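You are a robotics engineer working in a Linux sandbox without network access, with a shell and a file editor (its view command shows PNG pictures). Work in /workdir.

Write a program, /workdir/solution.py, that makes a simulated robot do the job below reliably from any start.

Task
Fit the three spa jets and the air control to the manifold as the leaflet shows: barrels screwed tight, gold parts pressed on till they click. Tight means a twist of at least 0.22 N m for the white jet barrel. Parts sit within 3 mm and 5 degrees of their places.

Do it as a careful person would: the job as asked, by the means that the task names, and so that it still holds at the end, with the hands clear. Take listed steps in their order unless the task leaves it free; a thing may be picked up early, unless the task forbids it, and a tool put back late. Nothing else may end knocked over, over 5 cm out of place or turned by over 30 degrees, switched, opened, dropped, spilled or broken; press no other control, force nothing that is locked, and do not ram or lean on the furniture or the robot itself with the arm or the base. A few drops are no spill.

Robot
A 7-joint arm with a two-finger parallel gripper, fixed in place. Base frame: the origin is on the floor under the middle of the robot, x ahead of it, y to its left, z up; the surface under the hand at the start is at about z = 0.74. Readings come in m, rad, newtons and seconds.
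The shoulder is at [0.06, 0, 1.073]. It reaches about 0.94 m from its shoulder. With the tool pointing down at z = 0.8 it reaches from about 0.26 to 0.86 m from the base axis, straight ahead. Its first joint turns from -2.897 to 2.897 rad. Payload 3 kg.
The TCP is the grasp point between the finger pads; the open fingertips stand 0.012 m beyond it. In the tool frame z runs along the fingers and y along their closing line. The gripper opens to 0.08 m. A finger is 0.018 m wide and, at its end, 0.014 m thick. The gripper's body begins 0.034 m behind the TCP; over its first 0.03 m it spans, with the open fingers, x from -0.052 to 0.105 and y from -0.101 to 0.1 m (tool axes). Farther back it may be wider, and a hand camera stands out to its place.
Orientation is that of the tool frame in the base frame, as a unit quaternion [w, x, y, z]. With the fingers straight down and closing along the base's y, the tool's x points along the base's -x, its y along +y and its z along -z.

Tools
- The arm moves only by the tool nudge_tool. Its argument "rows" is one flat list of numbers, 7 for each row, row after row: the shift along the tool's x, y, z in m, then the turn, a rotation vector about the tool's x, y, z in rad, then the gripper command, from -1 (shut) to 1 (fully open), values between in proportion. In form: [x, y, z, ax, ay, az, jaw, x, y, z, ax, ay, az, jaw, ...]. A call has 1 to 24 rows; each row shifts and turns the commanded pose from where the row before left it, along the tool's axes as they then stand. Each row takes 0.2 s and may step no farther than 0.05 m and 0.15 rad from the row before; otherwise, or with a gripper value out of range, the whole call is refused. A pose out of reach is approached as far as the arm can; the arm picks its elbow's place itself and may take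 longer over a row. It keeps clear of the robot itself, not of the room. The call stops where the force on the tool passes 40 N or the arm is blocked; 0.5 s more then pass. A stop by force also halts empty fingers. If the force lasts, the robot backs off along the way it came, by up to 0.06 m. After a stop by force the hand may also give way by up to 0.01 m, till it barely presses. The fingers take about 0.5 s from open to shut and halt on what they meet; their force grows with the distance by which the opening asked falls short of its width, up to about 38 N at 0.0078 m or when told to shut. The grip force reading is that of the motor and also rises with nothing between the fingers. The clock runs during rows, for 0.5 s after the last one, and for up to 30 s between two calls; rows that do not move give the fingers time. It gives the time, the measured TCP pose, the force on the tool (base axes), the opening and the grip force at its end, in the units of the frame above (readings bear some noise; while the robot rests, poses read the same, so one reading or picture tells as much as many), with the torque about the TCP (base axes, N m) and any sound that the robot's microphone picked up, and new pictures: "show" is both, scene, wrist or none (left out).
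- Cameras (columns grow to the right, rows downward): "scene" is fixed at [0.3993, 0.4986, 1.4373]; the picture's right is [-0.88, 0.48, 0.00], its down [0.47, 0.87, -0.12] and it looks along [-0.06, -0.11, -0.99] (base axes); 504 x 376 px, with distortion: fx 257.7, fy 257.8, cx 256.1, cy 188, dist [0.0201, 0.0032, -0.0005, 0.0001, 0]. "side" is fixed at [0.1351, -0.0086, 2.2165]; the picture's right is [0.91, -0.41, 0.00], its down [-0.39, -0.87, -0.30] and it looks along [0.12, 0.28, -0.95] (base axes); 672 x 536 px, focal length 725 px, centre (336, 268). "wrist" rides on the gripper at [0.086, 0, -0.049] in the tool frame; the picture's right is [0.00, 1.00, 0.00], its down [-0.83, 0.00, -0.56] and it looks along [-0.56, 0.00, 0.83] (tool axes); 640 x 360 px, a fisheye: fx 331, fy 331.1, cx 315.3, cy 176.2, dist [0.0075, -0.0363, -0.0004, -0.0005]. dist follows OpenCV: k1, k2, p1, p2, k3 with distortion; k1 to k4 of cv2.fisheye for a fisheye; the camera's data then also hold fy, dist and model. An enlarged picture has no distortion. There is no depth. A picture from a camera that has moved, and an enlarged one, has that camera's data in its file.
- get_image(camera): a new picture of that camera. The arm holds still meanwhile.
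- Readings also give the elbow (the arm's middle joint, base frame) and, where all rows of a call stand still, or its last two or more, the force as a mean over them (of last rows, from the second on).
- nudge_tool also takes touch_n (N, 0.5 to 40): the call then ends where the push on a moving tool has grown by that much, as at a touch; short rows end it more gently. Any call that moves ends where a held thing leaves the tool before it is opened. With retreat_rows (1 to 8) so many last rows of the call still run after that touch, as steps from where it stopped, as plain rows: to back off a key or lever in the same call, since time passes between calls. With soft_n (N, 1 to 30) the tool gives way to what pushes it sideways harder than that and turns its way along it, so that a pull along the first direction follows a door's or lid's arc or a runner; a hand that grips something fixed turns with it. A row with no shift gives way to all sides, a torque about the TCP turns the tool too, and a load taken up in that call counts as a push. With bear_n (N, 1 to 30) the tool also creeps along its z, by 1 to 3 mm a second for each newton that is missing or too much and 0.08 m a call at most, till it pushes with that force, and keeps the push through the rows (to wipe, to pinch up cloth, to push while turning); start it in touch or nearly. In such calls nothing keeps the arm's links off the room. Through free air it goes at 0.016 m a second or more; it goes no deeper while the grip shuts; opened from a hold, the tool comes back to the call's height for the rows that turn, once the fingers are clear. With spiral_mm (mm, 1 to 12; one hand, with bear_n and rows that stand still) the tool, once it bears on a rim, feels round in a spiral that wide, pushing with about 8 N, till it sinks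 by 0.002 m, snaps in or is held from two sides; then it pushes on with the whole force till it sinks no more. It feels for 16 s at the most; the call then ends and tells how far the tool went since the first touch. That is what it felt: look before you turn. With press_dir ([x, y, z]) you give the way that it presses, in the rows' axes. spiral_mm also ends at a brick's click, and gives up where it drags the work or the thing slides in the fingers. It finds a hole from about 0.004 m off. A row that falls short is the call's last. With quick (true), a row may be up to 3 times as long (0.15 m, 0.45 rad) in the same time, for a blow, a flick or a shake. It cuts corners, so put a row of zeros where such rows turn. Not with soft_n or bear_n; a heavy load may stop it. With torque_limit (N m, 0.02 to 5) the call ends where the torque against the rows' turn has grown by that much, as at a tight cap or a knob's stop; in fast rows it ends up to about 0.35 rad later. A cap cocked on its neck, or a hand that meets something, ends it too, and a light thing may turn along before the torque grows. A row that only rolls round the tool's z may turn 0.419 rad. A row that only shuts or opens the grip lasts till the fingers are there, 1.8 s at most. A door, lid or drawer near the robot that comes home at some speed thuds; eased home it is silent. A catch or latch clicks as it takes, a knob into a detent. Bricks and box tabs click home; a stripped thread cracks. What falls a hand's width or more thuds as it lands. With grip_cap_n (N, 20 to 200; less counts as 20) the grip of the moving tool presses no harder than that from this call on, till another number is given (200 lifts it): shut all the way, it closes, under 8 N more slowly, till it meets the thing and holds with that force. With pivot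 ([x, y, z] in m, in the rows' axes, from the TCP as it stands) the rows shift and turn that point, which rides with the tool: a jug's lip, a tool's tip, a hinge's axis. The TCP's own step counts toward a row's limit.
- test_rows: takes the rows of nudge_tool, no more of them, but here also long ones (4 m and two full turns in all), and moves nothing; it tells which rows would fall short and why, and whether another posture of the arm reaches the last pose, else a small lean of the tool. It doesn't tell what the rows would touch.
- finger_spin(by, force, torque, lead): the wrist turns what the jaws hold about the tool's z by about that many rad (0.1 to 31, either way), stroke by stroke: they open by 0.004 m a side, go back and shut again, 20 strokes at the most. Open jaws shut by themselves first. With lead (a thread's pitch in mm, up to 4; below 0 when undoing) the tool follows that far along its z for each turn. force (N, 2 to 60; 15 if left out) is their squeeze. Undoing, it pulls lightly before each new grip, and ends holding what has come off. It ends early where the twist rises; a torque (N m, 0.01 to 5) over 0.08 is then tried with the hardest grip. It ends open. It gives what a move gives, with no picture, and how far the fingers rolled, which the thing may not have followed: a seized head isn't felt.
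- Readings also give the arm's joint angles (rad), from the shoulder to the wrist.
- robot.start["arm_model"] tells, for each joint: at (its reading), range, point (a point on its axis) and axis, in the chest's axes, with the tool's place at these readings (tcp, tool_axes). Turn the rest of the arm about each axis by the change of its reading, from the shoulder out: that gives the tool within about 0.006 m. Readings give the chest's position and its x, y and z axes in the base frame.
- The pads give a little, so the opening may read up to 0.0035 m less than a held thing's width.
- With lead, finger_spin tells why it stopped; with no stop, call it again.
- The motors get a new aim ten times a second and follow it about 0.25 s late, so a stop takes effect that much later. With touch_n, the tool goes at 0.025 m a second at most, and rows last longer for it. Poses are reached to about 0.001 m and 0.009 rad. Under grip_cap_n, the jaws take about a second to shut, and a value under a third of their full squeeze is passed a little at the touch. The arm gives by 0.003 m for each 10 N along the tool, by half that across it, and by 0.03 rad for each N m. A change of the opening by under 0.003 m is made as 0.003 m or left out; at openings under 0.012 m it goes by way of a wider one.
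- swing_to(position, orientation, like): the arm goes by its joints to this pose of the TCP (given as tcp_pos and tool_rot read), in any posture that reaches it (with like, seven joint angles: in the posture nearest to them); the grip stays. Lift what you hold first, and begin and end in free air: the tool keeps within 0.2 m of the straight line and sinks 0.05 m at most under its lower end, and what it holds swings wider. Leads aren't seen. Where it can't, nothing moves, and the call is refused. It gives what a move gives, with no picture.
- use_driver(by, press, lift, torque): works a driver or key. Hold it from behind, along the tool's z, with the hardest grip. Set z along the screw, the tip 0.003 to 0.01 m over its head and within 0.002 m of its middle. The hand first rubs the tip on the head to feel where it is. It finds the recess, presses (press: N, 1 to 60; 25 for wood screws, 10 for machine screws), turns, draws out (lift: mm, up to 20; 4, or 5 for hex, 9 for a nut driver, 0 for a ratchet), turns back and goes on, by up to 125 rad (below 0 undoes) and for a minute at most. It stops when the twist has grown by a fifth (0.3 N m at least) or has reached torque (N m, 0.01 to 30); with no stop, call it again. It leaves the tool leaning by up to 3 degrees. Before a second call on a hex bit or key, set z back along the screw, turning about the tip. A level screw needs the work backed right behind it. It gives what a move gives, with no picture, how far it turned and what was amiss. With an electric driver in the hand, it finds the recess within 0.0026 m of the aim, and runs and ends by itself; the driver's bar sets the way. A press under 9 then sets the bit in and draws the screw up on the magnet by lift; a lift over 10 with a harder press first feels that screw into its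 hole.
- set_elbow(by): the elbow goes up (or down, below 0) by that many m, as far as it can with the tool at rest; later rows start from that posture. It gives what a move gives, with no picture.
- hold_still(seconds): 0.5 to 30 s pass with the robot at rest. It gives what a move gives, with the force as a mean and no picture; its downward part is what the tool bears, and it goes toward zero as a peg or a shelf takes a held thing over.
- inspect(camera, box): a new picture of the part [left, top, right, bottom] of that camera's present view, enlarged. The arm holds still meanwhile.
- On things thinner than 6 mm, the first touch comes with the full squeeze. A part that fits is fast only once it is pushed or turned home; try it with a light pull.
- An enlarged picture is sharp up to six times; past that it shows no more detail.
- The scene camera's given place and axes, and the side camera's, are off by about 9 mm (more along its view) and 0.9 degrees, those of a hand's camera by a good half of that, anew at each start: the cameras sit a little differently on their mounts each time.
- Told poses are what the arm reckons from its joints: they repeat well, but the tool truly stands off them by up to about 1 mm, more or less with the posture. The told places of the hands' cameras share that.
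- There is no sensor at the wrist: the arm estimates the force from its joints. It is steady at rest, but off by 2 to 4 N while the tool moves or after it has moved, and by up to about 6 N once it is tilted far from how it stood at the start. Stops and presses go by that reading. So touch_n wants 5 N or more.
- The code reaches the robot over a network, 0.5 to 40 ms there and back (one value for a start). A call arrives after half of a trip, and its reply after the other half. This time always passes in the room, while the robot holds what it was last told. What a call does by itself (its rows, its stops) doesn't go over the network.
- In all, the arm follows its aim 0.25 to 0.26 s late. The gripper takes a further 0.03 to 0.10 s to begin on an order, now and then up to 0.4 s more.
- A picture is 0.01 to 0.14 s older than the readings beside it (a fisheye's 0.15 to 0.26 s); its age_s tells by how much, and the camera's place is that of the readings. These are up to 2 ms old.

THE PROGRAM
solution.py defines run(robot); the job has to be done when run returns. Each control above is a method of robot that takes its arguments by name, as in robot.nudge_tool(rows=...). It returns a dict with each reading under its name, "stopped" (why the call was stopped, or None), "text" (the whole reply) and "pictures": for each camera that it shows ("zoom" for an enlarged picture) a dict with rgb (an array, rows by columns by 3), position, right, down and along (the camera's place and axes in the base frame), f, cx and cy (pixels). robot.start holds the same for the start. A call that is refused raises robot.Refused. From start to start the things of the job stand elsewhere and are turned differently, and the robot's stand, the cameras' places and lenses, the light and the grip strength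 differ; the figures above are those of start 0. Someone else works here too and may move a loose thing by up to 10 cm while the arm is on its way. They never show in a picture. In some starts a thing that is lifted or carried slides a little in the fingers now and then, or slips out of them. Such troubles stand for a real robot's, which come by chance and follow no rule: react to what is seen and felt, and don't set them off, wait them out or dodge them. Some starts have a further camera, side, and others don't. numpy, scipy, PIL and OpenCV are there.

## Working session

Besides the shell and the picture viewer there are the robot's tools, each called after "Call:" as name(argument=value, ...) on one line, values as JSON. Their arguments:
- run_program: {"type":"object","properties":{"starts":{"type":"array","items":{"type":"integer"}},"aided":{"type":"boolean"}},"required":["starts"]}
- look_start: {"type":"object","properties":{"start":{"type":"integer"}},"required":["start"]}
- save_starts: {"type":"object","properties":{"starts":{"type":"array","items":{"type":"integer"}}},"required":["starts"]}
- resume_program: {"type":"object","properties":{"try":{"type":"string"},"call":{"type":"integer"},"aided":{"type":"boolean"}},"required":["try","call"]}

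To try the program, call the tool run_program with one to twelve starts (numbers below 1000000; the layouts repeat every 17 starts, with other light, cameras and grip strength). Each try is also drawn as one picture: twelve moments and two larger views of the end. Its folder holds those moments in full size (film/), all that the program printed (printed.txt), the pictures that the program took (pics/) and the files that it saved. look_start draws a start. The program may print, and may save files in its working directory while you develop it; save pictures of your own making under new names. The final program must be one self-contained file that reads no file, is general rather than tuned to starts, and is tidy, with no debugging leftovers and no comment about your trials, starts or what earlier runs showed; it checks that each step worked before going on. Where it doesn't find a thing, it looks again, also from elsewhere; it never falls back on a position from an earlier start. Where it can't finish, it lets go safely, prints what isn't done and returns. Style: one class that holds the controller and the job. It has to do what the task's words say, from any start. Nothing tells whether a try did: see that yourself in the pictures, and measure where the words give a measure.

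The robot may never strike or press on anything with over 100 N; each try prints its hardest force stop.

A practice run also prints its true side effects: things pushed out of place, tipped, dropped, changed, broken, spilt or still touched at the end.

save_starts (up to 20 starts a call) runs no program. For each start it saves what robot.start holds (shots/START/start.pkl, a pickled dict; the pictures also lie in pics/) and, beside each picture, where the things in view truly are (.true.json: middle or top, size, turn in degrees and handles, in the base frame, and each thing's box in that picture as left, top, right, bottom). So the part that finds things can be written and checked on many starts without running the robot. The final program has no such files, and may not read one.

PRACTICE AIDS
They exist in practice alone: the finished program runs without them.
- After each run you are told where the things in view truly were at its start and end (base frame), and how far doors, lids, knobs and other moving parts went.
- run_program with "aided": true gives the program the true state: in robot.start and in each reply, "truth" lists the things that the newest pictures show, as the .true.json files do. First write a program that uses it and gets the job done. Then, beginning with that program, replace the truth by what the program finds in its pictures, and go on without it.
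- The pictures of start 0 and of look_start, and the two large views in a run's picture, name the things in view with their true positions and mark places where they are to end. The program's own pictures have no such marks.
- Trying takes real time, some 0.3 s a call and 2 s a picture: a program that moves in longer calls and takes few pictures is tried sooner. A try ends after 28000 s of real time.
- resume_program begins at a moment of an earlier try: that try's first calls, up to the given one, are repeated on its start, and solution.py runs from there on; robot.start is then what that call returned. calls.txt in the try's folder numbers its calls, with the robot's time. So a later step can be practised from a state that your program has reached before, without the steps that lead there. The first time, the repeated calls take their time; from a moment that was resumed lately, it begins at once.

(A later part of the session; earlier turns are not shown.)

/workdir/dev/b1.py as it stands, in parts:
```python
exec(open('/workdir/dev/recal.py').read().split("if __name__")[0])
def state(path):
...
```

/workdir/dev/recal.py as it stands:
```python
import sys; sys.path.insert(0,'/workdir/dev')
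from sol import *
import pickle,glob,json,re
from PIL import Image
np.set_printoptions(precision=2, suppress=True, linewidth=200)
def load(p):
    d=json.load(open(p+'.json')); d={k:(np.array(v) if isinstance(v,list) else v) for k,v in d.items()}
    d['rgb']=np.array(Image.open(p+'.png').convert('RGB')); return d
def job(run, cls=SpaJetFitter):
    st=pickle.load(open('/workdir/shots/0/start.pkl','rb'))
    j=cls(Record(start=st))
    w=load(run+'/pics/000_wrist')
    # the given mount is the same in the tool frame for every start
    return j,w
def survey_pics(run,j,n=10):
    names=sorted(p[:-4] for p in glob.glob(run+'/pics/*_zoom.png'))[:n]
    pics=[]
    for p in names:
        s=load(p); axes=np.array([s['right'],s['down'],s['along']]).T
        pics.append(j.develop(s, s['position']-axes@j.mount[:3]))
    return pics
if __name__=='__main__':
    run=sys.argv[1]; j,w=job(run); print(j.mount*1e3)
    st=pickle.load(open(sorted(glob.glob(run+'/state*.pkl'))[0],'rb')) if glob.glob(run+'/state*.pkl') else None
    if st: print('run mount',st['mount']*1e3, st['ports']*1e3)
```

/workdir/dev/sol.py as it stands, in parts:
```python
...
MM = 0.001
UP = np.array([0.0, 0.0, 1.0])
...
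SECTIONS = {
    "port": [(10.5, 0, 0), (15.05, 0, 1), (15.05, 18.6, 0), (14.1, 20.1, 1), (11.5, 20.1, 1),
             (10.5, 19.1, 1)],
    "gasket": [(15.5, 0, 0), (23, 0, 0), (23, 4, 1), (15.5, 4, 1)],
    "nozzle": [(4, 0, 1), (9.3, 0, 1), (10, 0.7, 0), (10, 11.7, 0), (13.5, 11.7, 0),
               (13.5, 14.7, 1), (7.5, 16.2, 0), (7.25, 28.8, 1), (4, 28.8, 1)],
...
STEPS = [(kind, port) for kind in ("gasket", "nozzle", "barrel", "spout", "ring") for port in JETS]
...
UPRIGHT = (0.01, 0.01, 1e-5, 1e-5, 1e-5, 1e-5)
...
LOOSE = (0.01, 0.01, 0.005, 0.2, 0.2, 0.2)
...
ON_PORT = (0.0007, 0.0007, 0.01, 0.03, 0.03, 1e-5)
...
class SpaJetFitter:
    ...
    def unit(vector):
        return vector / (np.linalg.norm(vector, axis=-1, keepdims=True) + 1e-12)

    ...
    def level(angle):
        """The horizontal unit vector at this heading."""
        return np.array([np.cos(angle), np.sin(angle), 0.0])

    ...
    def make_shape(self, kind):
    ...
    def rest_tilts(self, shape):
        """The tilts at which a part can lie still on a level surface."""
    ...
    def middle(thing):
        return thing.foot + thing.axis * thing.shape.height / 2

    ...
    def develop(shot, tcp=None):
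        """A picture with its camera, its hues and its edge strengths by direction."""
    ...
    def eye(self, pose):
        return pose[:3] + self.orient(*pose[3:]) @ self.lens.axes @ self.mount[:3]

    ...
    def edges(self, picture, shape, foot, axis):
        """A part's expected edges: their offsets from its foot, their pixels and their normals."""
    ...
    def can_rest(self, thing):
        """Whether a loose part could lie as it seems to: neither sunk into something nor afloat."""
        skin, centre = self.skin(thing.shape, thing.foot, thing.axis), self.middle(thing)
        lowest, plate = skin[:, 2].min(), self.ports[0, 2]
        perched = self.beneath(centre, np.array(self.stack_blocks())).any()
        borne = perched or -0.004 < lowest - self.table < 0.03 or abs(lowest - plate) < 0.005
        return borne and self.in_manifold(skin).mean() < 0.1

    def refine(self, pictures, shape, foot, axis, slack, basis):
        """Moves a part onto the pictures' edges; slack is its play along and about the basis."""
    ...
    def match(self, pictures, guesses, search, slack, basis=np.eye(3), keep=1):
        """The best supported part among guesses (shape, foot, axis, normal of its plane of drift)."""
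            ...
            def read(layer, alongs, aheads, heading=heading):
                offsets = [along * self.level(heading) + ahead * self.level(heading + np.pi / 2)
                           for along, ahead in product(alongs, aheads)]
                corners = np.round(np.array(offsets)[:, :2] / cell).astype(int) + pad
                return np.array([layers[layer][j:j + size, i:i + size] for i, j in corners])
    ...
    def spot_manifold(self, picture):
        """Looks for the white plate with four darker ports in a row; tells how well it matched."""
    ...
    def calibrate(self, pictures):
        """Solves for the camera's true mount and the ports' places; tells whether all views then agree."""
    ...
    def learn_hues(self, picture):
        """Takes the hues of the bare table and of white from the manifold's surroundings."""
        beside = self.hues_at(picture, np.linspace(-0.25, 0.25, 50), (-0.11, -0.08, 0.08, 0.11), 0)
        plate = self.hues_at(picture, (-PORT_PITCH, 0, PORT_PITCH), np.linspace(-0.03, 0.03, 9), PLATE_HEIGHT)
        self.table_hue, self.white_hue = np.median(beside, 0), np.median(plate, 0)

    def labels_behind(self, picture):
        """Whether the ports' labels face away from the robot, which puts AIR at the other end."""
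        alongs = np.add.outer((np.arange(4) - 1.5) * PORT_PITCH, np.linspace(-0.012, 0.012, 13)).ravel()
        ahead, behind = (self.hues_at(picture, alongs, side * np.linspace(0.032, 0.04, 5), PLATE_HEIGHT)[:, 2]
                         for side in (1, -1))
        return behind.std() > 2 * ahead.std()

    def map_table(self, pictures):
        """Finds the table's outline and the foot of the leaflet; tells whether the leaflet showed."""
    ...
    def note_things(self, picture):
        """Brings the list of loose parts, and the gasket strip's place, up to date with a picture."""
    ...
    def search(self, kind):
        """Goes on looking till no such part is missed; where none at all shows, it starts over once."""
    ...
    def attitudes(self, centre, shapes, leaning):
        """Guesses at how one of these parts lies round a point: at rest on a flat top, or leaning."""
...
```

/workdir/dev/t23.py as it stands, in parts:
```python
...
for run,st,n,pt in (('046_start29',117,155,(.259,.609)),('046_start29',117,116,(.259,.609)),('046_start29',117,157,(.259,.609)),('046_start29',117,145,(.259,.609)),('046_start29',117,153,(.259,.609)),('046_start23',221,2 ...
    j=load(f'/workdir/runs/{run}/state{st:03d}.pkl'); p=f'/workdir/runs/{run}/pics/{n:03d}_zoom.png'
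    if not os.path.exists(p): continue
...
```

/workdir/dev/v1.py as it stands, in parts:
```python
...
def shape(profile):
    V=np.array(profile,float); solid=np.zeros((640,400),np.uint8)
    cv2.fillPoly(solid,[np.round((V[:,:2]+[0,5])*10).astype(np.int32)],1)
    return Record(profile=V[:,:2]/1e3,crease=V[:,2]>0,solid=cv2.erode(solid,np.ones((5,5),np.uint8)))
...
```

```bash
cd /workdir && cat > dev/st1.py <<'EOF'
exec(open('/workdir/dev/recal.py').read().split("if __name__")[0])
import time
run='runs/061_start64'
j,w=job(run)
m0=j.mount.copy()
def pic(n):
    s=load(f'{run}/pics/{n:03d}_zoom'); axes=np.array([s['right'],s['down'],s['along']]).T
    return j.develop(s, s['position']-axes@m0[:3])
pics=survey_pics(run,j)
j.spot_manifold(pics[0]); j.learn_hues(pics[0]); j.map_table(pics[:3])
print(j.calibrate([pics[0]]+pics[3:]), j.table)
j.learn_hues(pics[0]); j.map_table(pics[:3])
if j.labels_behind(pics[4]): j.ports=j.ports[::-1]
j.fitted=STEPS[:6]; j.upset={'gasket','barrel'}
if __name__=='__main__':
    for n in (339,344,346):
        j.things=[]; j.note_things(pic(n))
        print(n,[(t.shape.kind,j.middle(t)*1e3,round(t.support,2)) for t in j.things if t.shape.colour=='pale'])
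    P=[pic(347),pic(349)]
    c=min((j.middle(t) for t in j.things),key=lambda m:np.linalg.norm(m[:2]-[.25,.37]))
    print('centre',c, j.rest_tilts(j.shapes['barrel']))
    shapes=[j.shapes['barrel'],j.shapes['spout']]
    for leaning in (False,True):
        t=time.time(); f=j.match(P,j.attitudes(c,shapes,leaning),0.025,LOOSE,keep=6)
        print(leaning,f.shape.kind,j.middle(f)*1e3,f.axis,f.support,j.can_rest(f),time.time()-t)
        ims=[]
        for p in P:
            im=p.rgb.astype('u1')[...,::-1].copy()
            for u,v in j.edges(p,f.shape,f.foot,f.axis)[1]: cv2.circle(im,(int(round(u)),int(round(v))),1,(255,0,255),-1)
            ims.append(im)
        cv2.imwrite(f'/tmp/st{int(leaning)}.png',np.hstack(ims))
EOF
python3 dev/st1.py
```

```text
True 0.7405402076303729
339 [('barrel', array([151.04, 694.34, 763.39]), np.float64(0.86)), ('barrel', array([221.07, 627.34, 763.39]), np.float64(0.79)), ('barrel', array([206.85, 419.94, 763.39]), np.float64(0.29))]
344 [('barrel', array([150.85, 693.75, 763.39]), np.float64(0.82)), ('barrel', array([220.9 , 626.98, 763.39]), np.float64(0.77)), ('barrel', array([205.38, 420.28, 763.39]), np.float64(0.46))]
346 [('barrel', array([203.92, 422.71, 763.39]), np.float64(0.29))]
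centre [0.2  0.42 0.76] [0.   1.57 3.14]
False barrel [205.5  421.63 763.06] [-0.9   0.44 -0.01] 0.4875764846801758 True 5.590653419494629
True spout [215.89 410.71 754.98] [0.47 0.88 0.05] 0.39252153038978577 True 22.51106834411621
```

View /tmp/st0.png

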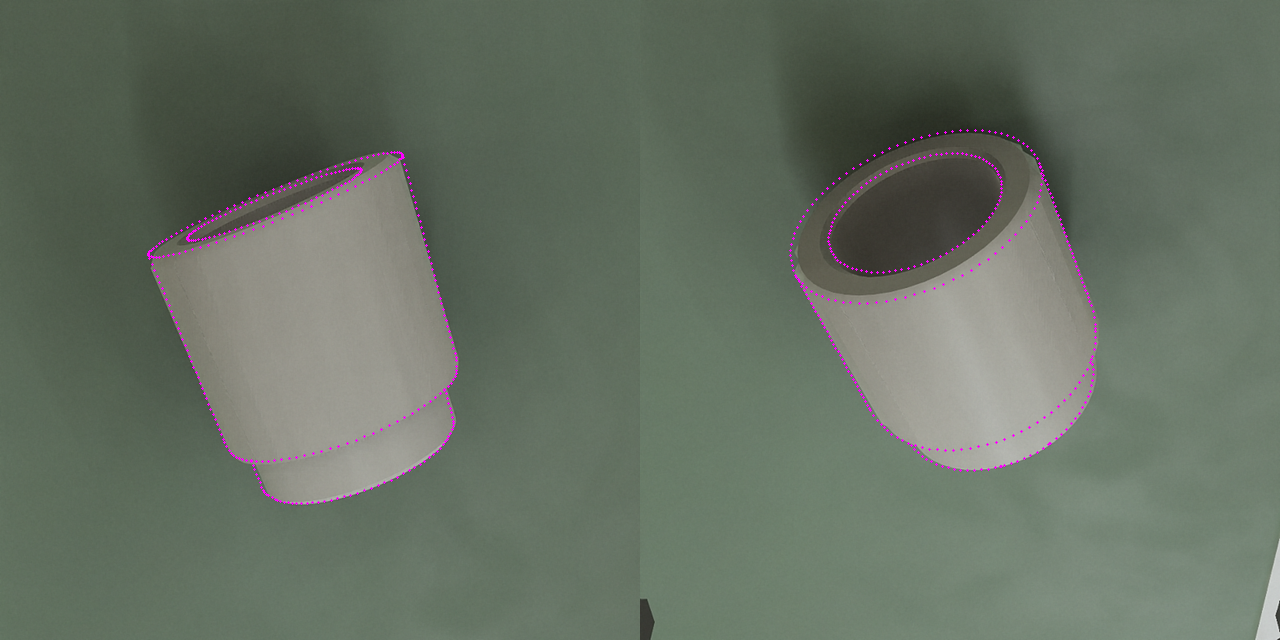

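```bash
cd /workdir && python3 - <<'EOF'
import cv2,numpy as np,glob,os,json
a=cv2.imread('runs/061_start64/pics/347_zoom.png'); b=cv2.imread('runs/061_start64/pics/349_zoom.png')
def c(im,x0,y0,x1,y1): 
    im=im[y0:y1,x0:x1].astype(np.float32); im=(im/im.max())**0.7*255
    return cv2.resize(im.astype('u1'),None,fx=2.4,fy=2.4,interpolation=cv2.INTER_CUBIC)
cv2.imwrite('/tmp/z.png',np.hstack([c(a,130,130,460,400),c(b,130,110,460,380)]))
from PIL import Image, ImageDraw
fs=sorted(glob.glob('runs/061_start64/pics/*_zoom.png'))
sel=[f for f in fs if 456<=int(os.path.basename(f).split('_')[0])<=815 and json.load(open(f[:-3]+'json'))['f']>700]
print(len(sel))
cols=12;w=130;h=130
W=Image.new('RGB',(w*cols,h*((len(sel)+cols-1)//cols)))
for i,f in enumerate(sel):
    im=Image.open(f).convert('RGB'); im.thumbnail((w,h)); ImageDraw.Draw(im).text((4,2),os.path.basename(f)[:4],fill=(255,0,0)); W.paste(im,((i%cols)*w,(i//cols)*h))
W.save('/tmp/s64.png')
EOF
```

```text
54
```

View /tmp/z.png

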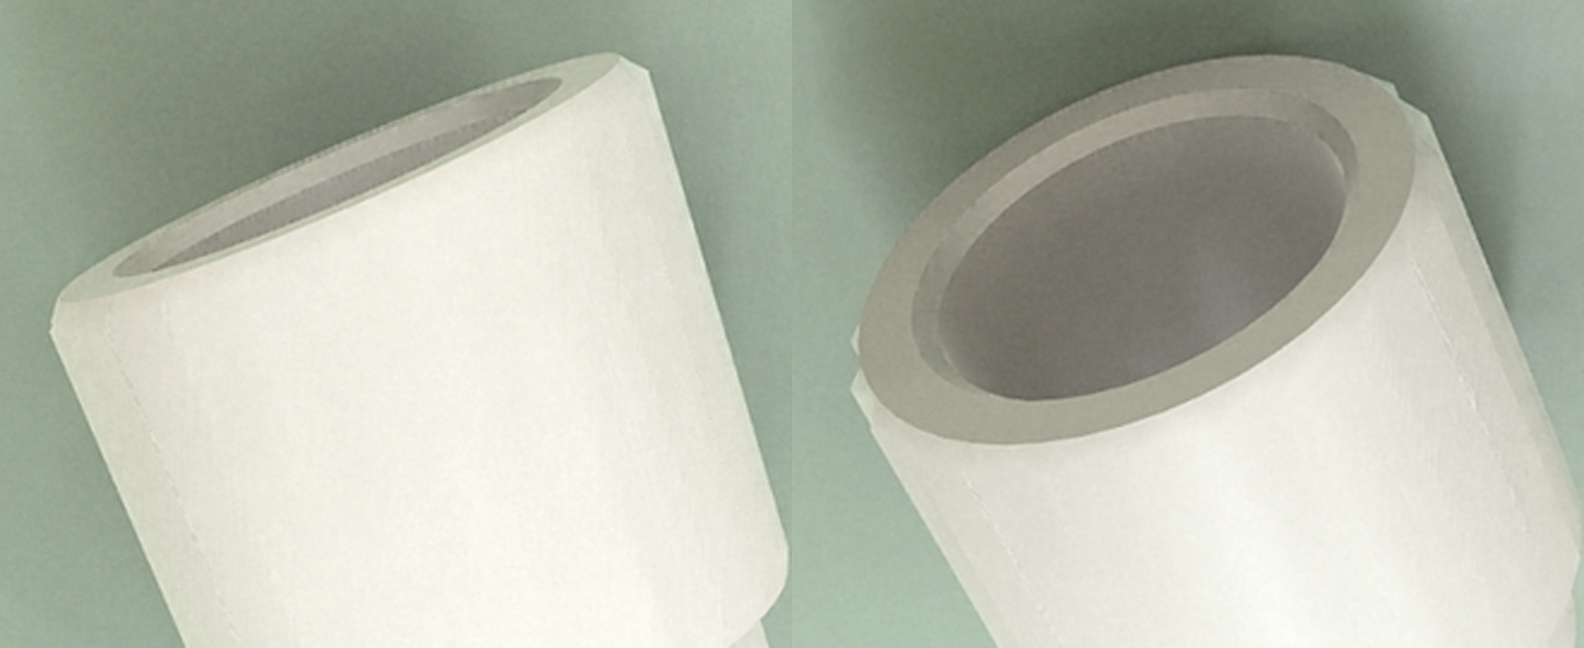

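View /tmp/s64.png

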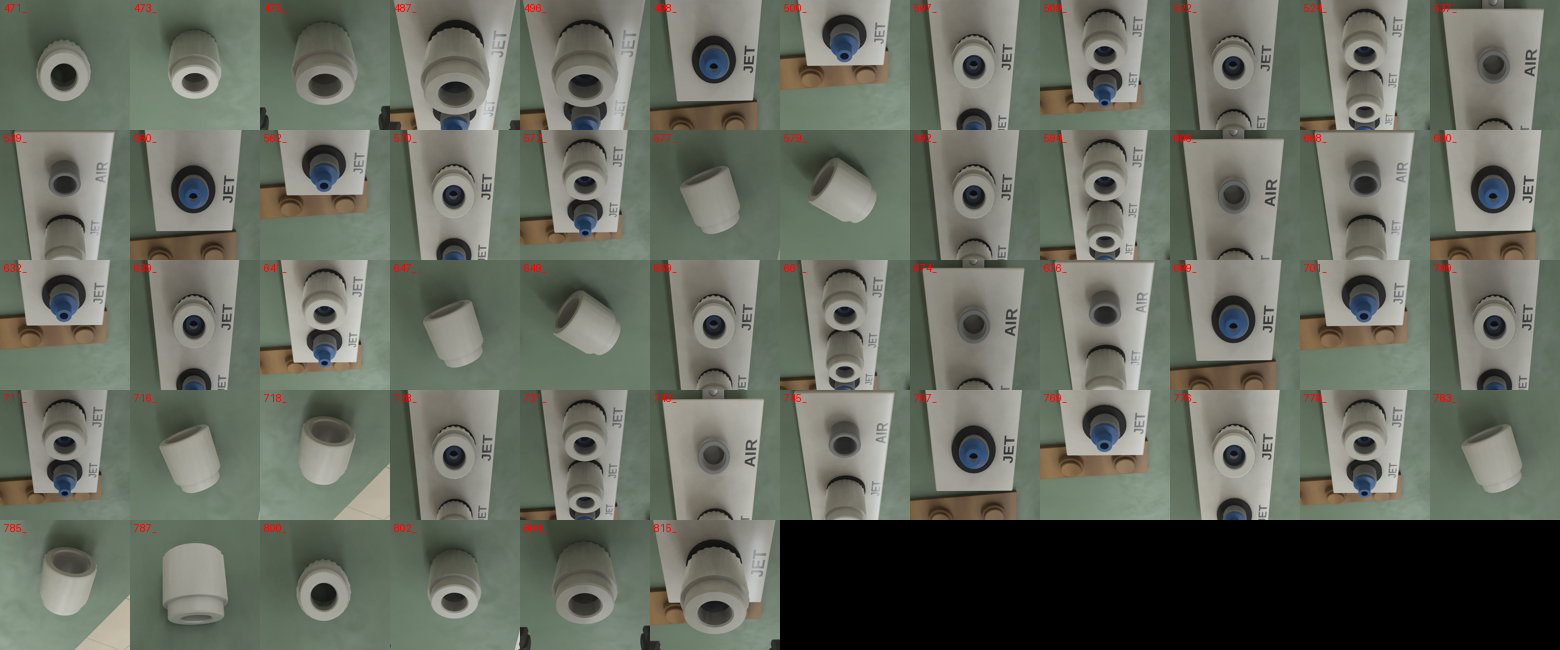

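```bash
cd /workdir && cat > dev/st2.py <<'EOF'
src=open('/workdir/dev/st1.py').read().split("if __name__=='__main__':\n    for n")[0]
exec(src)
import sol
pairs=[[pic(a),pic(b)] for a,b in ((347,349),(577,579),(647,649),(716,718),(783,785))]
def shape(p):
    ri,zi,ro,zo,rr=p
    sol.SECTIONS['barrel']=[(ri,0,1),(ro,0,1),(rr,zo,0),(rr,33.5,0),(22.1,35.4,1),(19.1,35.4,0),(19.1,44.6,0),(18.1,45.7,1),(11.5,45.7,0),(10.5,44.6,1),(10.5,33.7,0),(15.5,33.7,0),(15.5,zi,1)]
    return j.make_shape('barrel')
mid=np.array([205.5,421.63,763.06])*MM; ax=j.unit(np.array([-.9,.44,0]))
def score(p,verbose=False):
    s=shape(p); out=[]
    for P in pairs:
        f=j.refine(P,s,mid-ax*s.height/2,ax,LOOSE,np.eye(3)); f=j.refine(P,s,f.foot,f.axis,LOOSE,np.eye(3)); out.append(f.support)
        if verbose: print(j.middle(f)*1e3,f.axis,f.support)
    return np.array(out)
if __name__=='__main__':
    p=np.array([17,1.5,21,2,22.5]); best=score(p).mean(); print(best)
    for step in (0.4,0.2):
        for it in range(2):
            for i in range(5):
                for d in (step,-step):
                    q=p.copy(); q[i]+=d; s=score(q).mean()
                    if s>best: best,p=s,q; break
            print(p,best)
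    score(p,True)
    s=shape(p); ims=[]
    P=pairs[0]; f=j.refine(P,s,mid-ax*s.height/2,ax,LOOSE,np.eye(3))
    for p_ in P:
        im=p_.rgb.astype('u1')[...,::-1].copy()
        for u,v in j.edges(p_,f.shape,f.foot,f.axis)[1]: cv2.circle(im,(int(round(u)),int(round(v))),1,(255,0,255),-1)
        ims.append(im)
    cv2.imwrite('/tmp/st0.png',np.hstack(ims))
EOF
time python3 dev/st2.py; ls dev
```

```text
True 0.7405402076303729
0.9011275768280029
[16.6  1.5 21.   2.  22.5] 0.9205700397491455
[16.6  1.5 21.   2.  22.5] 0.9205700397491455
[16.6  1.7 20.8  2.2 22.5] 0.9320347905158997
[16.6  1.7 20.8  2.2 22.5] 0.9320347905158997
[205.89 421.27 764.97] [-0.91  0.42 -0.01] 0.9241737723350525
[205.77 421.05 764.63] [-0.91  0.42 -0.01] 0.9452518224716187
[206.24 421.15 764.46] [-0.91  0.42 -0.01] 0.9429190158843994
[205.78 421.24 764.76] [-0.91  0.42 -0.  ] 0.9265331625938416
[206.05 421.05 764.92] [-0.91  0.42 -0.  ] 0.9212961792945862
__pycache__
b1.py
b2.py
ba.npy
base.py
c1.py
cal.pkl
cal3.py
cal4.py
cal5.py
cal6.py
drop.py
drop2.py
e1.py
e2.py
e3.py
e4.py
e5.py
e5lib.py
e6.py
g1.py
g2.py
g3.py
g4.py
g5.py
k1.py
k2.py
lg.sh
mk.sh
mont.py
off.py
p1.py
p2.py
p2b.py
ph.py
recal.py
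recal2.py
sol.py
sol_half.py
sol_mid.py
sol_v1.py
sol_v2.py
sol_v3.py
sol_v4.py
sol_v5.py
sol_v6.py
sol_v7.py
st.pkl
st1.py
st2.py
sum.py
t1.py
t10.py
t11.py
t12.py
t2.py
t20.py
t21.py
t22.py
t23.py
t3.log
t3.py
t4.py
t5.py
t6.py
t7.py
t8.py
t9.py
tail.py
v1.py
vz.py
x.py
real	1m41.888s
user	1m42.719s
sys	0m0.535s
```

View /tmp/st0.png

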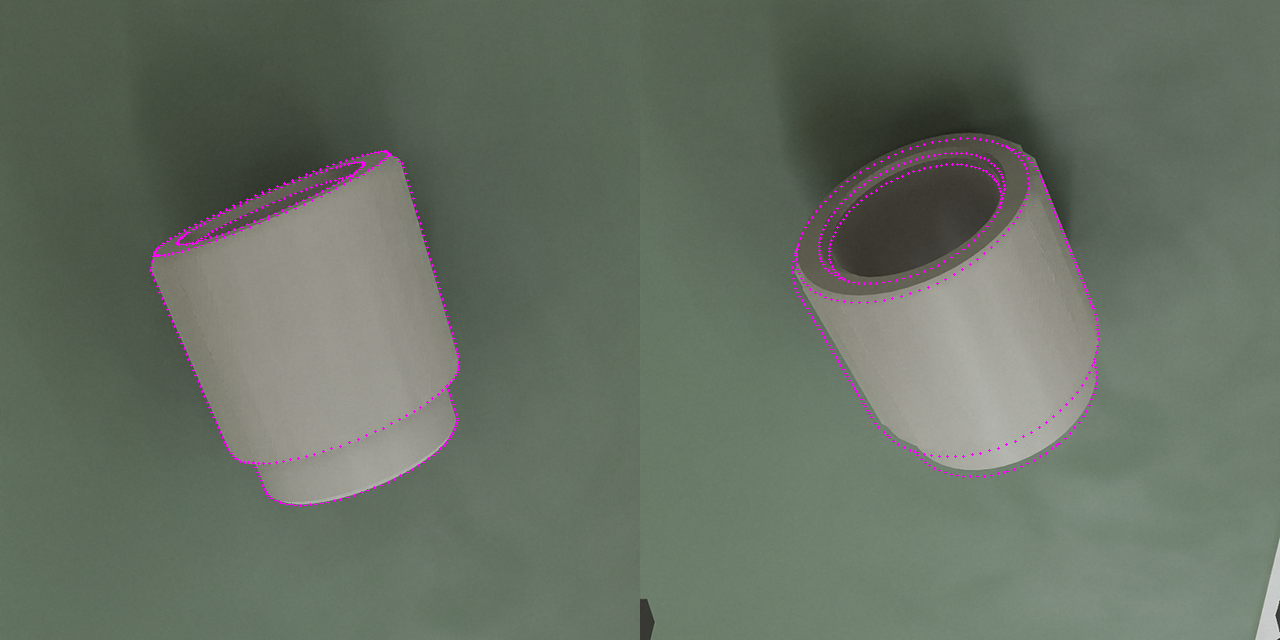

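```bash
cd /workdir && cat > dev/st3.py <<'EOF'
exec(open('/workdir/dev/st1.py').read().split("if __name__=='__main__':\n    for n")[0])
import sol
old=j.shapes['barrel']
sol.SECTIONS['barrel']=[(16.7,0,1),(20.9,0,1),(22.5,2.1,0),(22.5,33.5,0),(22.1,35.4,1),(19.1,35.4,0),(19.1,44.6,0),(18.1,45.7,1),(11.5,45.7,0),(10.5,44.6,1),(10.5,33.7,0),(15.5,33.7,0),(15.5,1.6,1)]
new=j.make_shape('barrel')
print(j.rest_tilts(new),j.ports*1e3)
T=lambda x,y:np.array([x,y,j.table])
for n,foot,slack in ((339,T(.222,.627),UPRIGHT),(373,T(.222,.627),UPRIGHT),(373,T(.152,.694),UPRIGHT),(374,T(.222,.627),UPRIGHT),(376,T(.222,.627),UPRIGHT),(378,T(.222,.627),UPRIGHT),(471,T(.152,.694),UPRIGHT),(475,T(.152,.694),UPRIGHT),
   (391,j.ports[1]+.01*UP,ON_PORT),(400,j.ports[1]+.004*UP,ON_PORT),(487,j.ports[2]+.01*UP,ON_PORT),(496,j.ports[2]+.004*UP,ON_PORT),(815,j.ports[3]+.01*UP,ON_PORT)):
    p=pic(n); out=[]
    for s in (old,new):
        f=j.match([p],[(s,foot,UP,UP if slack==UPRIGHT else j.level(j.heading))],0.006,slack); out.append(f'{(f.foot-foot)*1e3} {f.support:.2f}')
    print(n,*out)
EOF
python3 dev/st3.py; cat dev/tail.py; cat dev/drop2.py; cat dev/mk.sh
```

```text
True 0.7405402076303729
[0.   1.57 3.14] [[577.98 262.8  802.54]
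 [520.19 320.82 802.54]
 [461.77 378.97 802.54]
 [403.67 436.91 802.54]]
339 [-0.93  0.34  0.  ] 0.79 [-0.94  0.29  0.  ] 0.82
373 [-0.5   0.02  0.  ] 0.81 [-0.47 -0.01  0.  ] 0.81
373 [-0.83  0.22 -0.  ] 0.80 [-0.8   0.22  0.  ] 0.85
374 [-0.8  -0.03  0.  ] 0.91 [-0.78 -0.05  0.  ] 0.94
376 [-1.8   0.78  0.  ] 0.90 [-1.78  0.77  0.  ] 0.87
378 [-1.7   0.88  0.01] 0.64 [-1.64  0.84  0.01] 0.56
471 [-0.77 -0.21  0.  ] 0.89 [-0.74 -0.24  0.  ] 0.90
475 [-1.43  0.91  0.01] 0.62 [-1.34  0.87  0.01] 0.53
391 [-0.5   0.04  1.03] 0.92 [-0.21 -0.23  1.15] 0.94
400 [-0.45  0.05  1.03] 0.92 [-0.18 -0.15  1.14] 0.94
487 [-0.46 -0.03  0.93] 0.93 [-0.09 -0.35  1.07] 0.94
496 [-0.21 -0.04  0.93] 0.92 [ 0.1  -0.32  1.05] 0.95
815 [-0.09 -0.17  1.09] 0.93 [ 0.28 -0.45  1.24] 0.95


# ======================================================================== dev only
import pickle, time, traceback
np.set_printoptions(precision=1, suppress=True, linewidth=200)
NAMES = {'gasket': 'gasket', 'nozzle': 'nozzle', 'barrel': 'barrel', 'spout': 'spout', 'ring': 'ring', 'spool': 'spool', 'knob': 'cap'}


class Spy:
    cap = 800

    def __init__(self, robot):
        self.r, self.start, self.Refused, self.n, self.t, self.truth = robot, robot.start, robot.Refused, 0, 0, robot.start.get('truth')

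    def __getattr__(self, name):
        def call(**k):
            self.n += 1
            if self.n > self.cap:
                self.cap += 40
                raise Unfinished('CAP')
            r = getattr(self.r, name)(**k)
            self.last = r
            if name != 'inspect' and 'joint angles' in r: print(self.n, name, np.round(r['tcp_pos'], 3).tolist(), np.round(r['joint angles'], 2).tolist(), np.round(r['elbow'], 3).tolist(), file=JOINTS)
            self.t = r.get('time', self.t)
            self.truth = r.get('truth') or self.truth
            extra = [l for l in r['text'].splitlines() if not l.startswith(('time', 'tcp_pos', 'tool_rot', 'force', 'ft_torque', 'grip_width', 'gripper_force', 'joint', 'stops so far', 'elbow', 'chest', 'mean force'))]
            if extra and name != 'inspect': log(f'   #{self.n} {name}', {a: b for a, b in k.items() if a not in ('rows', 'press_dir')}, [e.replace('the force on the tool changed by as much as was asked', 'TOUCH').split('; the commanded')[0][:170] for e in extra], 'F', r.get('force'), 'z', round(r['tcp_pos'][2] * 1e3, 1))
            return r
        return call


LOG = open('log.txt', 'w', buffering=1); JOINTS = open('joints.txt', 'w', buffering=1)
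def log(*a): print(*a, file=LOG)


class Dev(SpaJetFitter):
    def say(self, *a): log(f'#{self.robot.n} t={self.robot.t:.0f}', *a)

    def true(self, kind, point):
        c = [t for t in self.robot.truth or [] if any(a in t['name'] and v == kind for a, v in NAMES.items())]
        if not c: return ''
        t = min(c, key=lambda t: np.linalg.norm(np.array(t['centre']) - point))
        return f"true-off {(np.array(t['centre']) - point) * 1e3} tilt {t.get('tilt')}"

    def draw(self, picture, seen, tag):
        im = picture.rgb.astype('u1')[..., ::-1].copy()
        for u, v in self.edges(picture, seen.shape, seen.foot, seen.axis)[1][::2]: cv2.circle(im, (int(round(u)), int(round(v))), 1, (255, 0, 255), -1)
        cv2.imwrite(f'd{self.robot.n:03d}_{tag}_{seen.shape.kind}.jpg', im)

    def match(self, pictures, guesses, search, slack, *a, **k):
        guesses = list(guesses)
        seen = super().match(pictures, guesses, search, slack, *a, **k)
        tag = {UPRIGHT: 'up', STANDING: 'up', LOOSE: 'loose', IN_HAND: 'hand', BENT_IN_HAND: 'hand', ON_PORT: 'port'}[slack]
        if tag == 'up' and search > 0.01: return seen
        c = self.middle(seen); g = guesses[len(guesses) // 2 if tag == 'hand' else 0]; d = c - (g[1] + g[2] * g[0].height / 2); ax = seen.axis
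        if tag == 'hand': d, ax = d @ self.rot, (ax - g[2]) @ self.rot
        self.say(tag, seen.shape.kind, f's={seen.support:.2f}', 'd', d * 1e3, 'ax', np.degrees(ax[:2]) if tag != 'loose' else np.degrees([np.arccos(ax[2]), np.arctan2(ax[1], ax[0])]), self.true(seen.shape.kind, c))
        for n, p in enumerate(pictures): self.draw(p, seen, tag + str(n or ''))
        return seen

    def survey(self):
        super().survey()
        self.say('survey', 'ports', (self.ports[[0, 3]] * 1e3).round(1).tolist(), 'n', len(self.things), [(t.shape.kind, round(float(t.support), 2)) for t in self.things if not t.sure], 'leaflet', self.leaflet is not None)

    def take(self, thing, grasp):
        self.say('take', thing.shape.kind, thing.foot * 1e3, f's={thing.support:.2f} {grasp.hold} yaw {grasp.pose[3]:.2f} pitch {grasp.pose[4]:.2f} room {1e3 * self.clearance(grasp.pose, grasp.opening, self.obstacles([thing])):.0f}')
        super().take(thing, grasp)
        self.say('held', self.held.foot * 1e3, f'w={self.width * 1e3:.1f}')

    def insert(self, port, yaw):
        kind = self.held.shape.kind
        try:
            super().insert(port, yaw)
        finally:
            if self.held is not None: self.say('inserted', self.true(kind, self.ports[port] + UP * (self.shapes[kind].seat + self.shapes[kind].height / 2)), (self.pose[:3] + self.rot @ self.held.foot - self.ports[port] - self.shapes[kind].seat * UP) * 1e3, 'F', self.robot.last['force'])

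    def press_home(self):
        z = self.pose[2]
        super().press_home()
        self.say(f'pressed {(self.pose[2] - z) * 1e3:.1f}')

    def make_room(self, thing):
        self.say('MAKE ROOM')
        return super().make_room(thing)

    def set_down(self, shunned=None):
        super().set_down(shunned)
        t = self.things[-1]
        self.say('set down', self.middle(t) * 1e3, f'tilt {np.degrees(np.arccos(t.axis[2])):.0f} pitch {self.pose[4]:.2f}')

    def note_things(self, picture):
        before = [(t.shape.kind, self.middle(t), t.sure) for t in self.things]
        super().note_things(picture)
        after = [(t.shape.kind, self.middle(t), t.sure) for t in self.things]
        diff = lambda A, B: [(k + '?' * (not s), (p * 1e3).round().astype(int).tolist()) for k, p, s in A if not any(k == l and s == u and np.linalg.norm(p - q) < 0.01 for l, q, u in B)]
        if before and self.focus is not None and (diff(before, after) or diff(after, before)): self.say('things -', diff(before, after), '+', diff(after, before))

    def unwind(self):
        self.say('UNWIND')
        super().unwind()

    def overview(self, point, yaw):
        if self.focus is not None: self.say('overview', point * 1e3)
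        return super().overview(point, yaw)

    def look_under(self, place):
        self.say('under', place * 1e3)
        super().look_under(place)

    def look_on_stack(self, kind, place):
        self.say('stack', place * 1e3)
        super().look_on_stack(kind, place)

    def examine(self, thing):
        found, picture = super().examine(thing)
        if found is None: self.say('REJECTED', thing.shape.kind, thing.sure, self.middle(thing) * 1e3, self.true(thing.shape.kind, self.middle(thing)))
        return found, picture

    def fit(self, kind, port):
        state = {k: v for k, v in vars(self).items() if k not in ('robot', 'survey', 'looks')}
        pickle.dump(state, open(f'state{self.robot.n:03d}.pkl', 'wb'))
        self.say('=====', kind, port)
        try:
            super().fit(kind, port)
        except Setback as e:
            self.say('SETBACK', e); raise


def run(robot):
    job = Dev(Spy(robot))
    try:
        job.run()
    except Exception:
        log(traceback.format_exc()); raise
    job.say('END')


def resumed(robot, path):
    job = Dev.__new__(Dev)
    vars(job).update(pickle.load(open('/workdir/runs/' + path, 'rb')))
    job.robot = Spy(robot); job.robot.n = int(path[-7:-4]); job.robot.cap = job.robot.n + 200
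    job.shapes = {kind: job.make_shape(kind) for kind in SECTIONS}
    job.finger, job.body = job.box_points(FINGER), job.box_points(BODY)
    for t in job.things: t.shape = job.shapes[t.shape.kind]
    if job.held is not None: job.held.shape = job.shapes[job.held.shape.kind]
    job.survey = lambda: None
    if job.held is not None and not hasattr(job.held, 'awry'): job.held.awry = job.held.squashed
    for k, v in dict(wound_up=False, astray=None, focus=job.ports[1], snags=[], upset=set(), looks=None, phantoms=[], bumps=[], ball=job.unit(np.array(list(product((-1.0, 0, 1), (-1, 0, 1), (-1, 0)))))).items(): vars(job).setdefault(k, v)
    return job


class Dropper(Dev):
    """Drops every part once on its way to the port."""
    armed = False
    skipped = ()
    chance = 1.0

    def carry(self, port):
        key = (self.held.shape.kind, port)
        if key not in self.dropped:
            self.dropped.add(key)
            self.armed = self.rng.random() < self.chance
        return super().carry(port)

    def travel(self, goal):
        if self.armed and self.held is not None:
            self.armed = False
            rows = self.rows(self.route(goal), 0.11)
            k = int(self.rng.integers(1, max(2, int(0.7 * len(rows)))))
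            held, self.held = self.held, None
            tail = [r[:6] + [(held.width + 0.012) / 0.04 - 1] for r in (rows + self.still(2))[k:k + 2]]
            self.send(rows[:k] + tail)
            self.aim = self.pose[:3], self.rot
            self.robot.hold_still(seconds=1.0)
            self.held = held
            way = (self.pose[:3] - self.manifold_point(0)) 
            self.say('DROP', held.shape.kind, f'{k}/{len(rows)} along {way @ self.level(self.heading) * 1e3:.0f} ahead {way @ self.level(self.heading + np.pi / 2) * 1e3:.0f} foot over table {(self.pose[:3] + self.rot @ held.foot)[2] * 1e3 - self.table * 1e3:.0f}')
            self.send(self.still())
        return super().travel(goal)

    def missing(self):
        return [s for s in super().missing()]

    def all_seen(self, kind):
        return len(self.candidates(kind)) >= sum(w == kind for w, _ in self.missing()) - self.lost.get(kind, 0)

    def run(self):
        self.dropped, self.lost = set(), {}
        self.rng = np.random.default_rng(int(abs(self.robot.start['pictures']['scene']['position'][0]) * 1e4))
        self.survey()
        for kind, port in TESTS:
            self.robot.cap = self.robot.n + 130
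            self.focus, self.looks, self.snags, self.bumps = self.ports[port], None, [], []
            self.say('=====', kind, port)
            try:
                for attempt in range(8):
                    try:
                        pickle.dump({k: v for k, v in vars(self).items() if k not in ('robot', 'survey', 'looks')}, open(f'state{self.robot.n:03d}.pkl', 'wb'))
                        if self.astray is not None: self.find_astray(kind, port)
                        if self.held is None: self.pick(kind, port)
                        if (kind, port) not in self.dropped: self.carry(port)
                        self.set_down(self.manifold_point(0))
                        self.say('OK', kind, port); break
                    except (Setback, self.robot.Refused) as e:
                        self.say('SETBACK', e)
                else: raise Unfinished('attempts')
            except Unfinished as e:
                self.say('FAILED', kind, port, e); self.astray = None; self.robot.cap = self.robot.n + 40
                lost = min(self.candidates(kind), key=lambda t: np.linalg.norm(self.middle(t) - self.focus), default=None)
                if self.held is not None:
                    try: self.set_down()
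                    except Setback: pass
                self.lost[kind] = self.lost.get(kind, 0) + 1
        self.withdraw()


TESTS = [('spout', 1), ('nozzle', 2), ('spool', 0), ('barrel', 3), ('gasket', 2), ('spout', 3)]
ATTEMPTS = 8


def run(robot):
    job = Dropper(Spy(robot))
    try:
        job.run()
    except Exception:
        log(traceback.format_exc()); raise
    job.say('END')
#!/bin/bash
cd /workdir; cat dev/sol.py dev/tail.py $1 > solution.py; python3 -m py_compile solution.py; python3 -m pyflakes solution.py 2>/dev/null
```

```bash
cd /workdir && grep -h "study" runs/0[3-6]*/log.txt | head -5; grep -l "study" runs/*/log.txt | wc -l
```

```text
0
```

```bash
cd /workdir && python3 - <<'EOF'
import glob,re,collections
R=collections.defaultdict(list)
for f in sorted(glob.glob('runs/*/log.txt')):
    if int(f.split('/')[1][:3])<35: continue
    for l in open(f):
        m=re.search(r'loose (\w+) s=([\d.]+) .* ax \[\s*([-\d.]+)\s+[-\d.]+\s*\] true-off \[([^\]]*)\]',l)
        if m:
            off=[float(x) for x in m[4].split()]
            if sum(x*x for x in off)**.5<6: R[m[1]].append((round(float(m[3])),float(m[2]),f.split('/')[1][:3]))
for k,v in R.items():
    for lo,hi in ((0,15),(15,130),(130,181)):
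        s=sorted(x[1] for x in v if lo<=x[0]<hi)
        print(k,(lo,hi),len(s), s if len(s)<25 else s[:12]+['...',s[len(s)//2]])
EOF
for k in ring cap spool; do echo $k; grep -h "hand $k\|port $k" runs/060*/log.txt | sed -E 's/.* (hand|port) \w+ s=([0-9.]+).*/\1 \2/' | sort | awk '{a[$1]=a[$1]" "$2} END{for(k in a)print k,substr(a[k],1,60)}'; done; for k in barrel nozzle spout gasket; do echo $k; grep -h "hand $k\|port $k" runs/060*/log.txt | sed -E 's/.* (hand|port) \w+ s=([0-9.]+).*/\1 \2/' | sort | awk '{a[$1]=a[$1]" "$2} END{for(k in a)print k,substr(a[k],1,60)}'; done
```

```text
spout (0, 15) 21 [0.88, 0.88, 0.9, 0.9, 0.9, 0.9, 0.9, 0.9, 0.9, 0.91, 0.91, 0.91, 0.91, 0.92, 0.92, 0.92, 0.93, 0.94, 0.94, 0.94, 0.99]
spout (15, 130) 295 [0.44, 0.48, 0.51, 0.53, 0.54, 0.54, 0.56, 0.56, 0.56, 0.57, 0.57, 0.58, '...', 0.87]
spout (130, 181) 0 []
spool (0, 15) 8 [0.93, 0.93, 0.94, 0.94, 0.95, 0.95, 0.95, 0.95]
spool (15, 130) 7 [0.81, 0.81, 0.89, 0.94, 0.95, 0.95, 0.96]
spool (130, 181) 0 []
gasket (0, 15) 59 [0.0, 0.0, 0.0, 0.0, 0.0, 0.0, 0.0, 0.0, 0.0, 0.0, 0.0, 0.0, '...', 0.86]
gasket (15, 130) 16 [0.0, 0.52, 0.61, 0.83, 0.84, 0.84, 0.86, 0.89, 0.89, 0.9, 0.9, 0.91, 0.94, 0.94, 0.98, 0.99]
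gasket (130, 181) 135 [0.0, 0.0, 0.0, 0.0, 0.0, 0.0, 0.0, 0.0, 0.0, 0.0, 0.0, 0.0, '...', 0.97]
nozzle (0, 15) 25 [0.92, 0.93, 0.93, 0.93, 0.93, 0.93, 0.93, 0.93, 0.94, 0.94, 0.94, 0.94, '...', 0.94]
nozzle (15, 130) 135 [0.33, 0.62, 0.62, 0.63, 0.63, 0.63, 0.64, 0.64, 0.64, 0.65, 0.65, 0.65, '...', 0.99]
nozzle (130, 181) 0 []
barrel (0, 15) 18 [0.49, 0.68, 0.9, 0.91, 0.92, 0.92, 0.92, 0.92, 0.92, 0.93, 0.93, 0.93, 0.93, 0.94, 0.94, 0.94, 0.94, 0.95]
barrel (15, 130) 23 [0.31, 0.31, 0.35, 0.42, 0.43, 0.44, 0.45, 0.45, 0.45, 0.46, 0.46, 0.53, 0.53, 0.53, 0.56, 0.57, 0.6, 0.64, 0.68, 0.69, 0.7, 0.71, 0.72]
barrel (130, 181) 1 [0.8]
ring (0, 15) 9 [0.93, 0.93, 0.93, 0.93, 0.94, 0.94, 0.94, 0.94, 0.94]
ring (15, 130) 0 []
ring (130, 181) 0 []
ring
hand  0.85 0.87 0.87 0.87 0.87 0.88 0.88 0.88 0.88 0.89 0.89 0.89
cap
hand  0.65 0.81 0.87 0.87 0.87 0.90 0.90 0.90 0.91 0.92 0.92 0.92
spool
hand  0.84 0.85 0.86 0.87 0.87 0.87 0.89 0.90 0.90 0.91 0.92 0.93
port  0.93 0.93 0.94 0.95 0.95 0.95 0.95 0.95 0.96 0.96 0.96 0.97
barrel
hand  0.83 0.84 0.85 0.85 0.86 0.86 0.86 0.86 0.87 0.87 0.87 0.88
port  0.90 0.90 0.90 0.90 0.90 0.90 0.90 0.90 0.90 0.90 0.90 0.91
nozzle
hand  0.82 0.84 0.86 0.86 0.86 0.86 0.86 0.87 0.87 0.87 0.87 0.87
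port  0.96 0.97 0.97 0.98 0.98 0.98 0.98 0.98 0.98 0.98 0.98 0.98
spout
hand  0.79 0.79 0.83 0.84 0.84 0.85 0.85 0.85 0.86 0.86 0.87 0.87
port  0.93 0.94 0.95 0.95 0.95 0.95 0.95 0.95 0.95 0.95 0.96 0.96
gasket
hand  0.29 0.44 0.59 0.59 0.63 0.68 0.69 0.69 0.69 0.70 0.70 0.70
port  0.48 0.54 0.59 0.78 0.78 0.78 0.79 0.79 0.79 0.80 0.80 0.80
```

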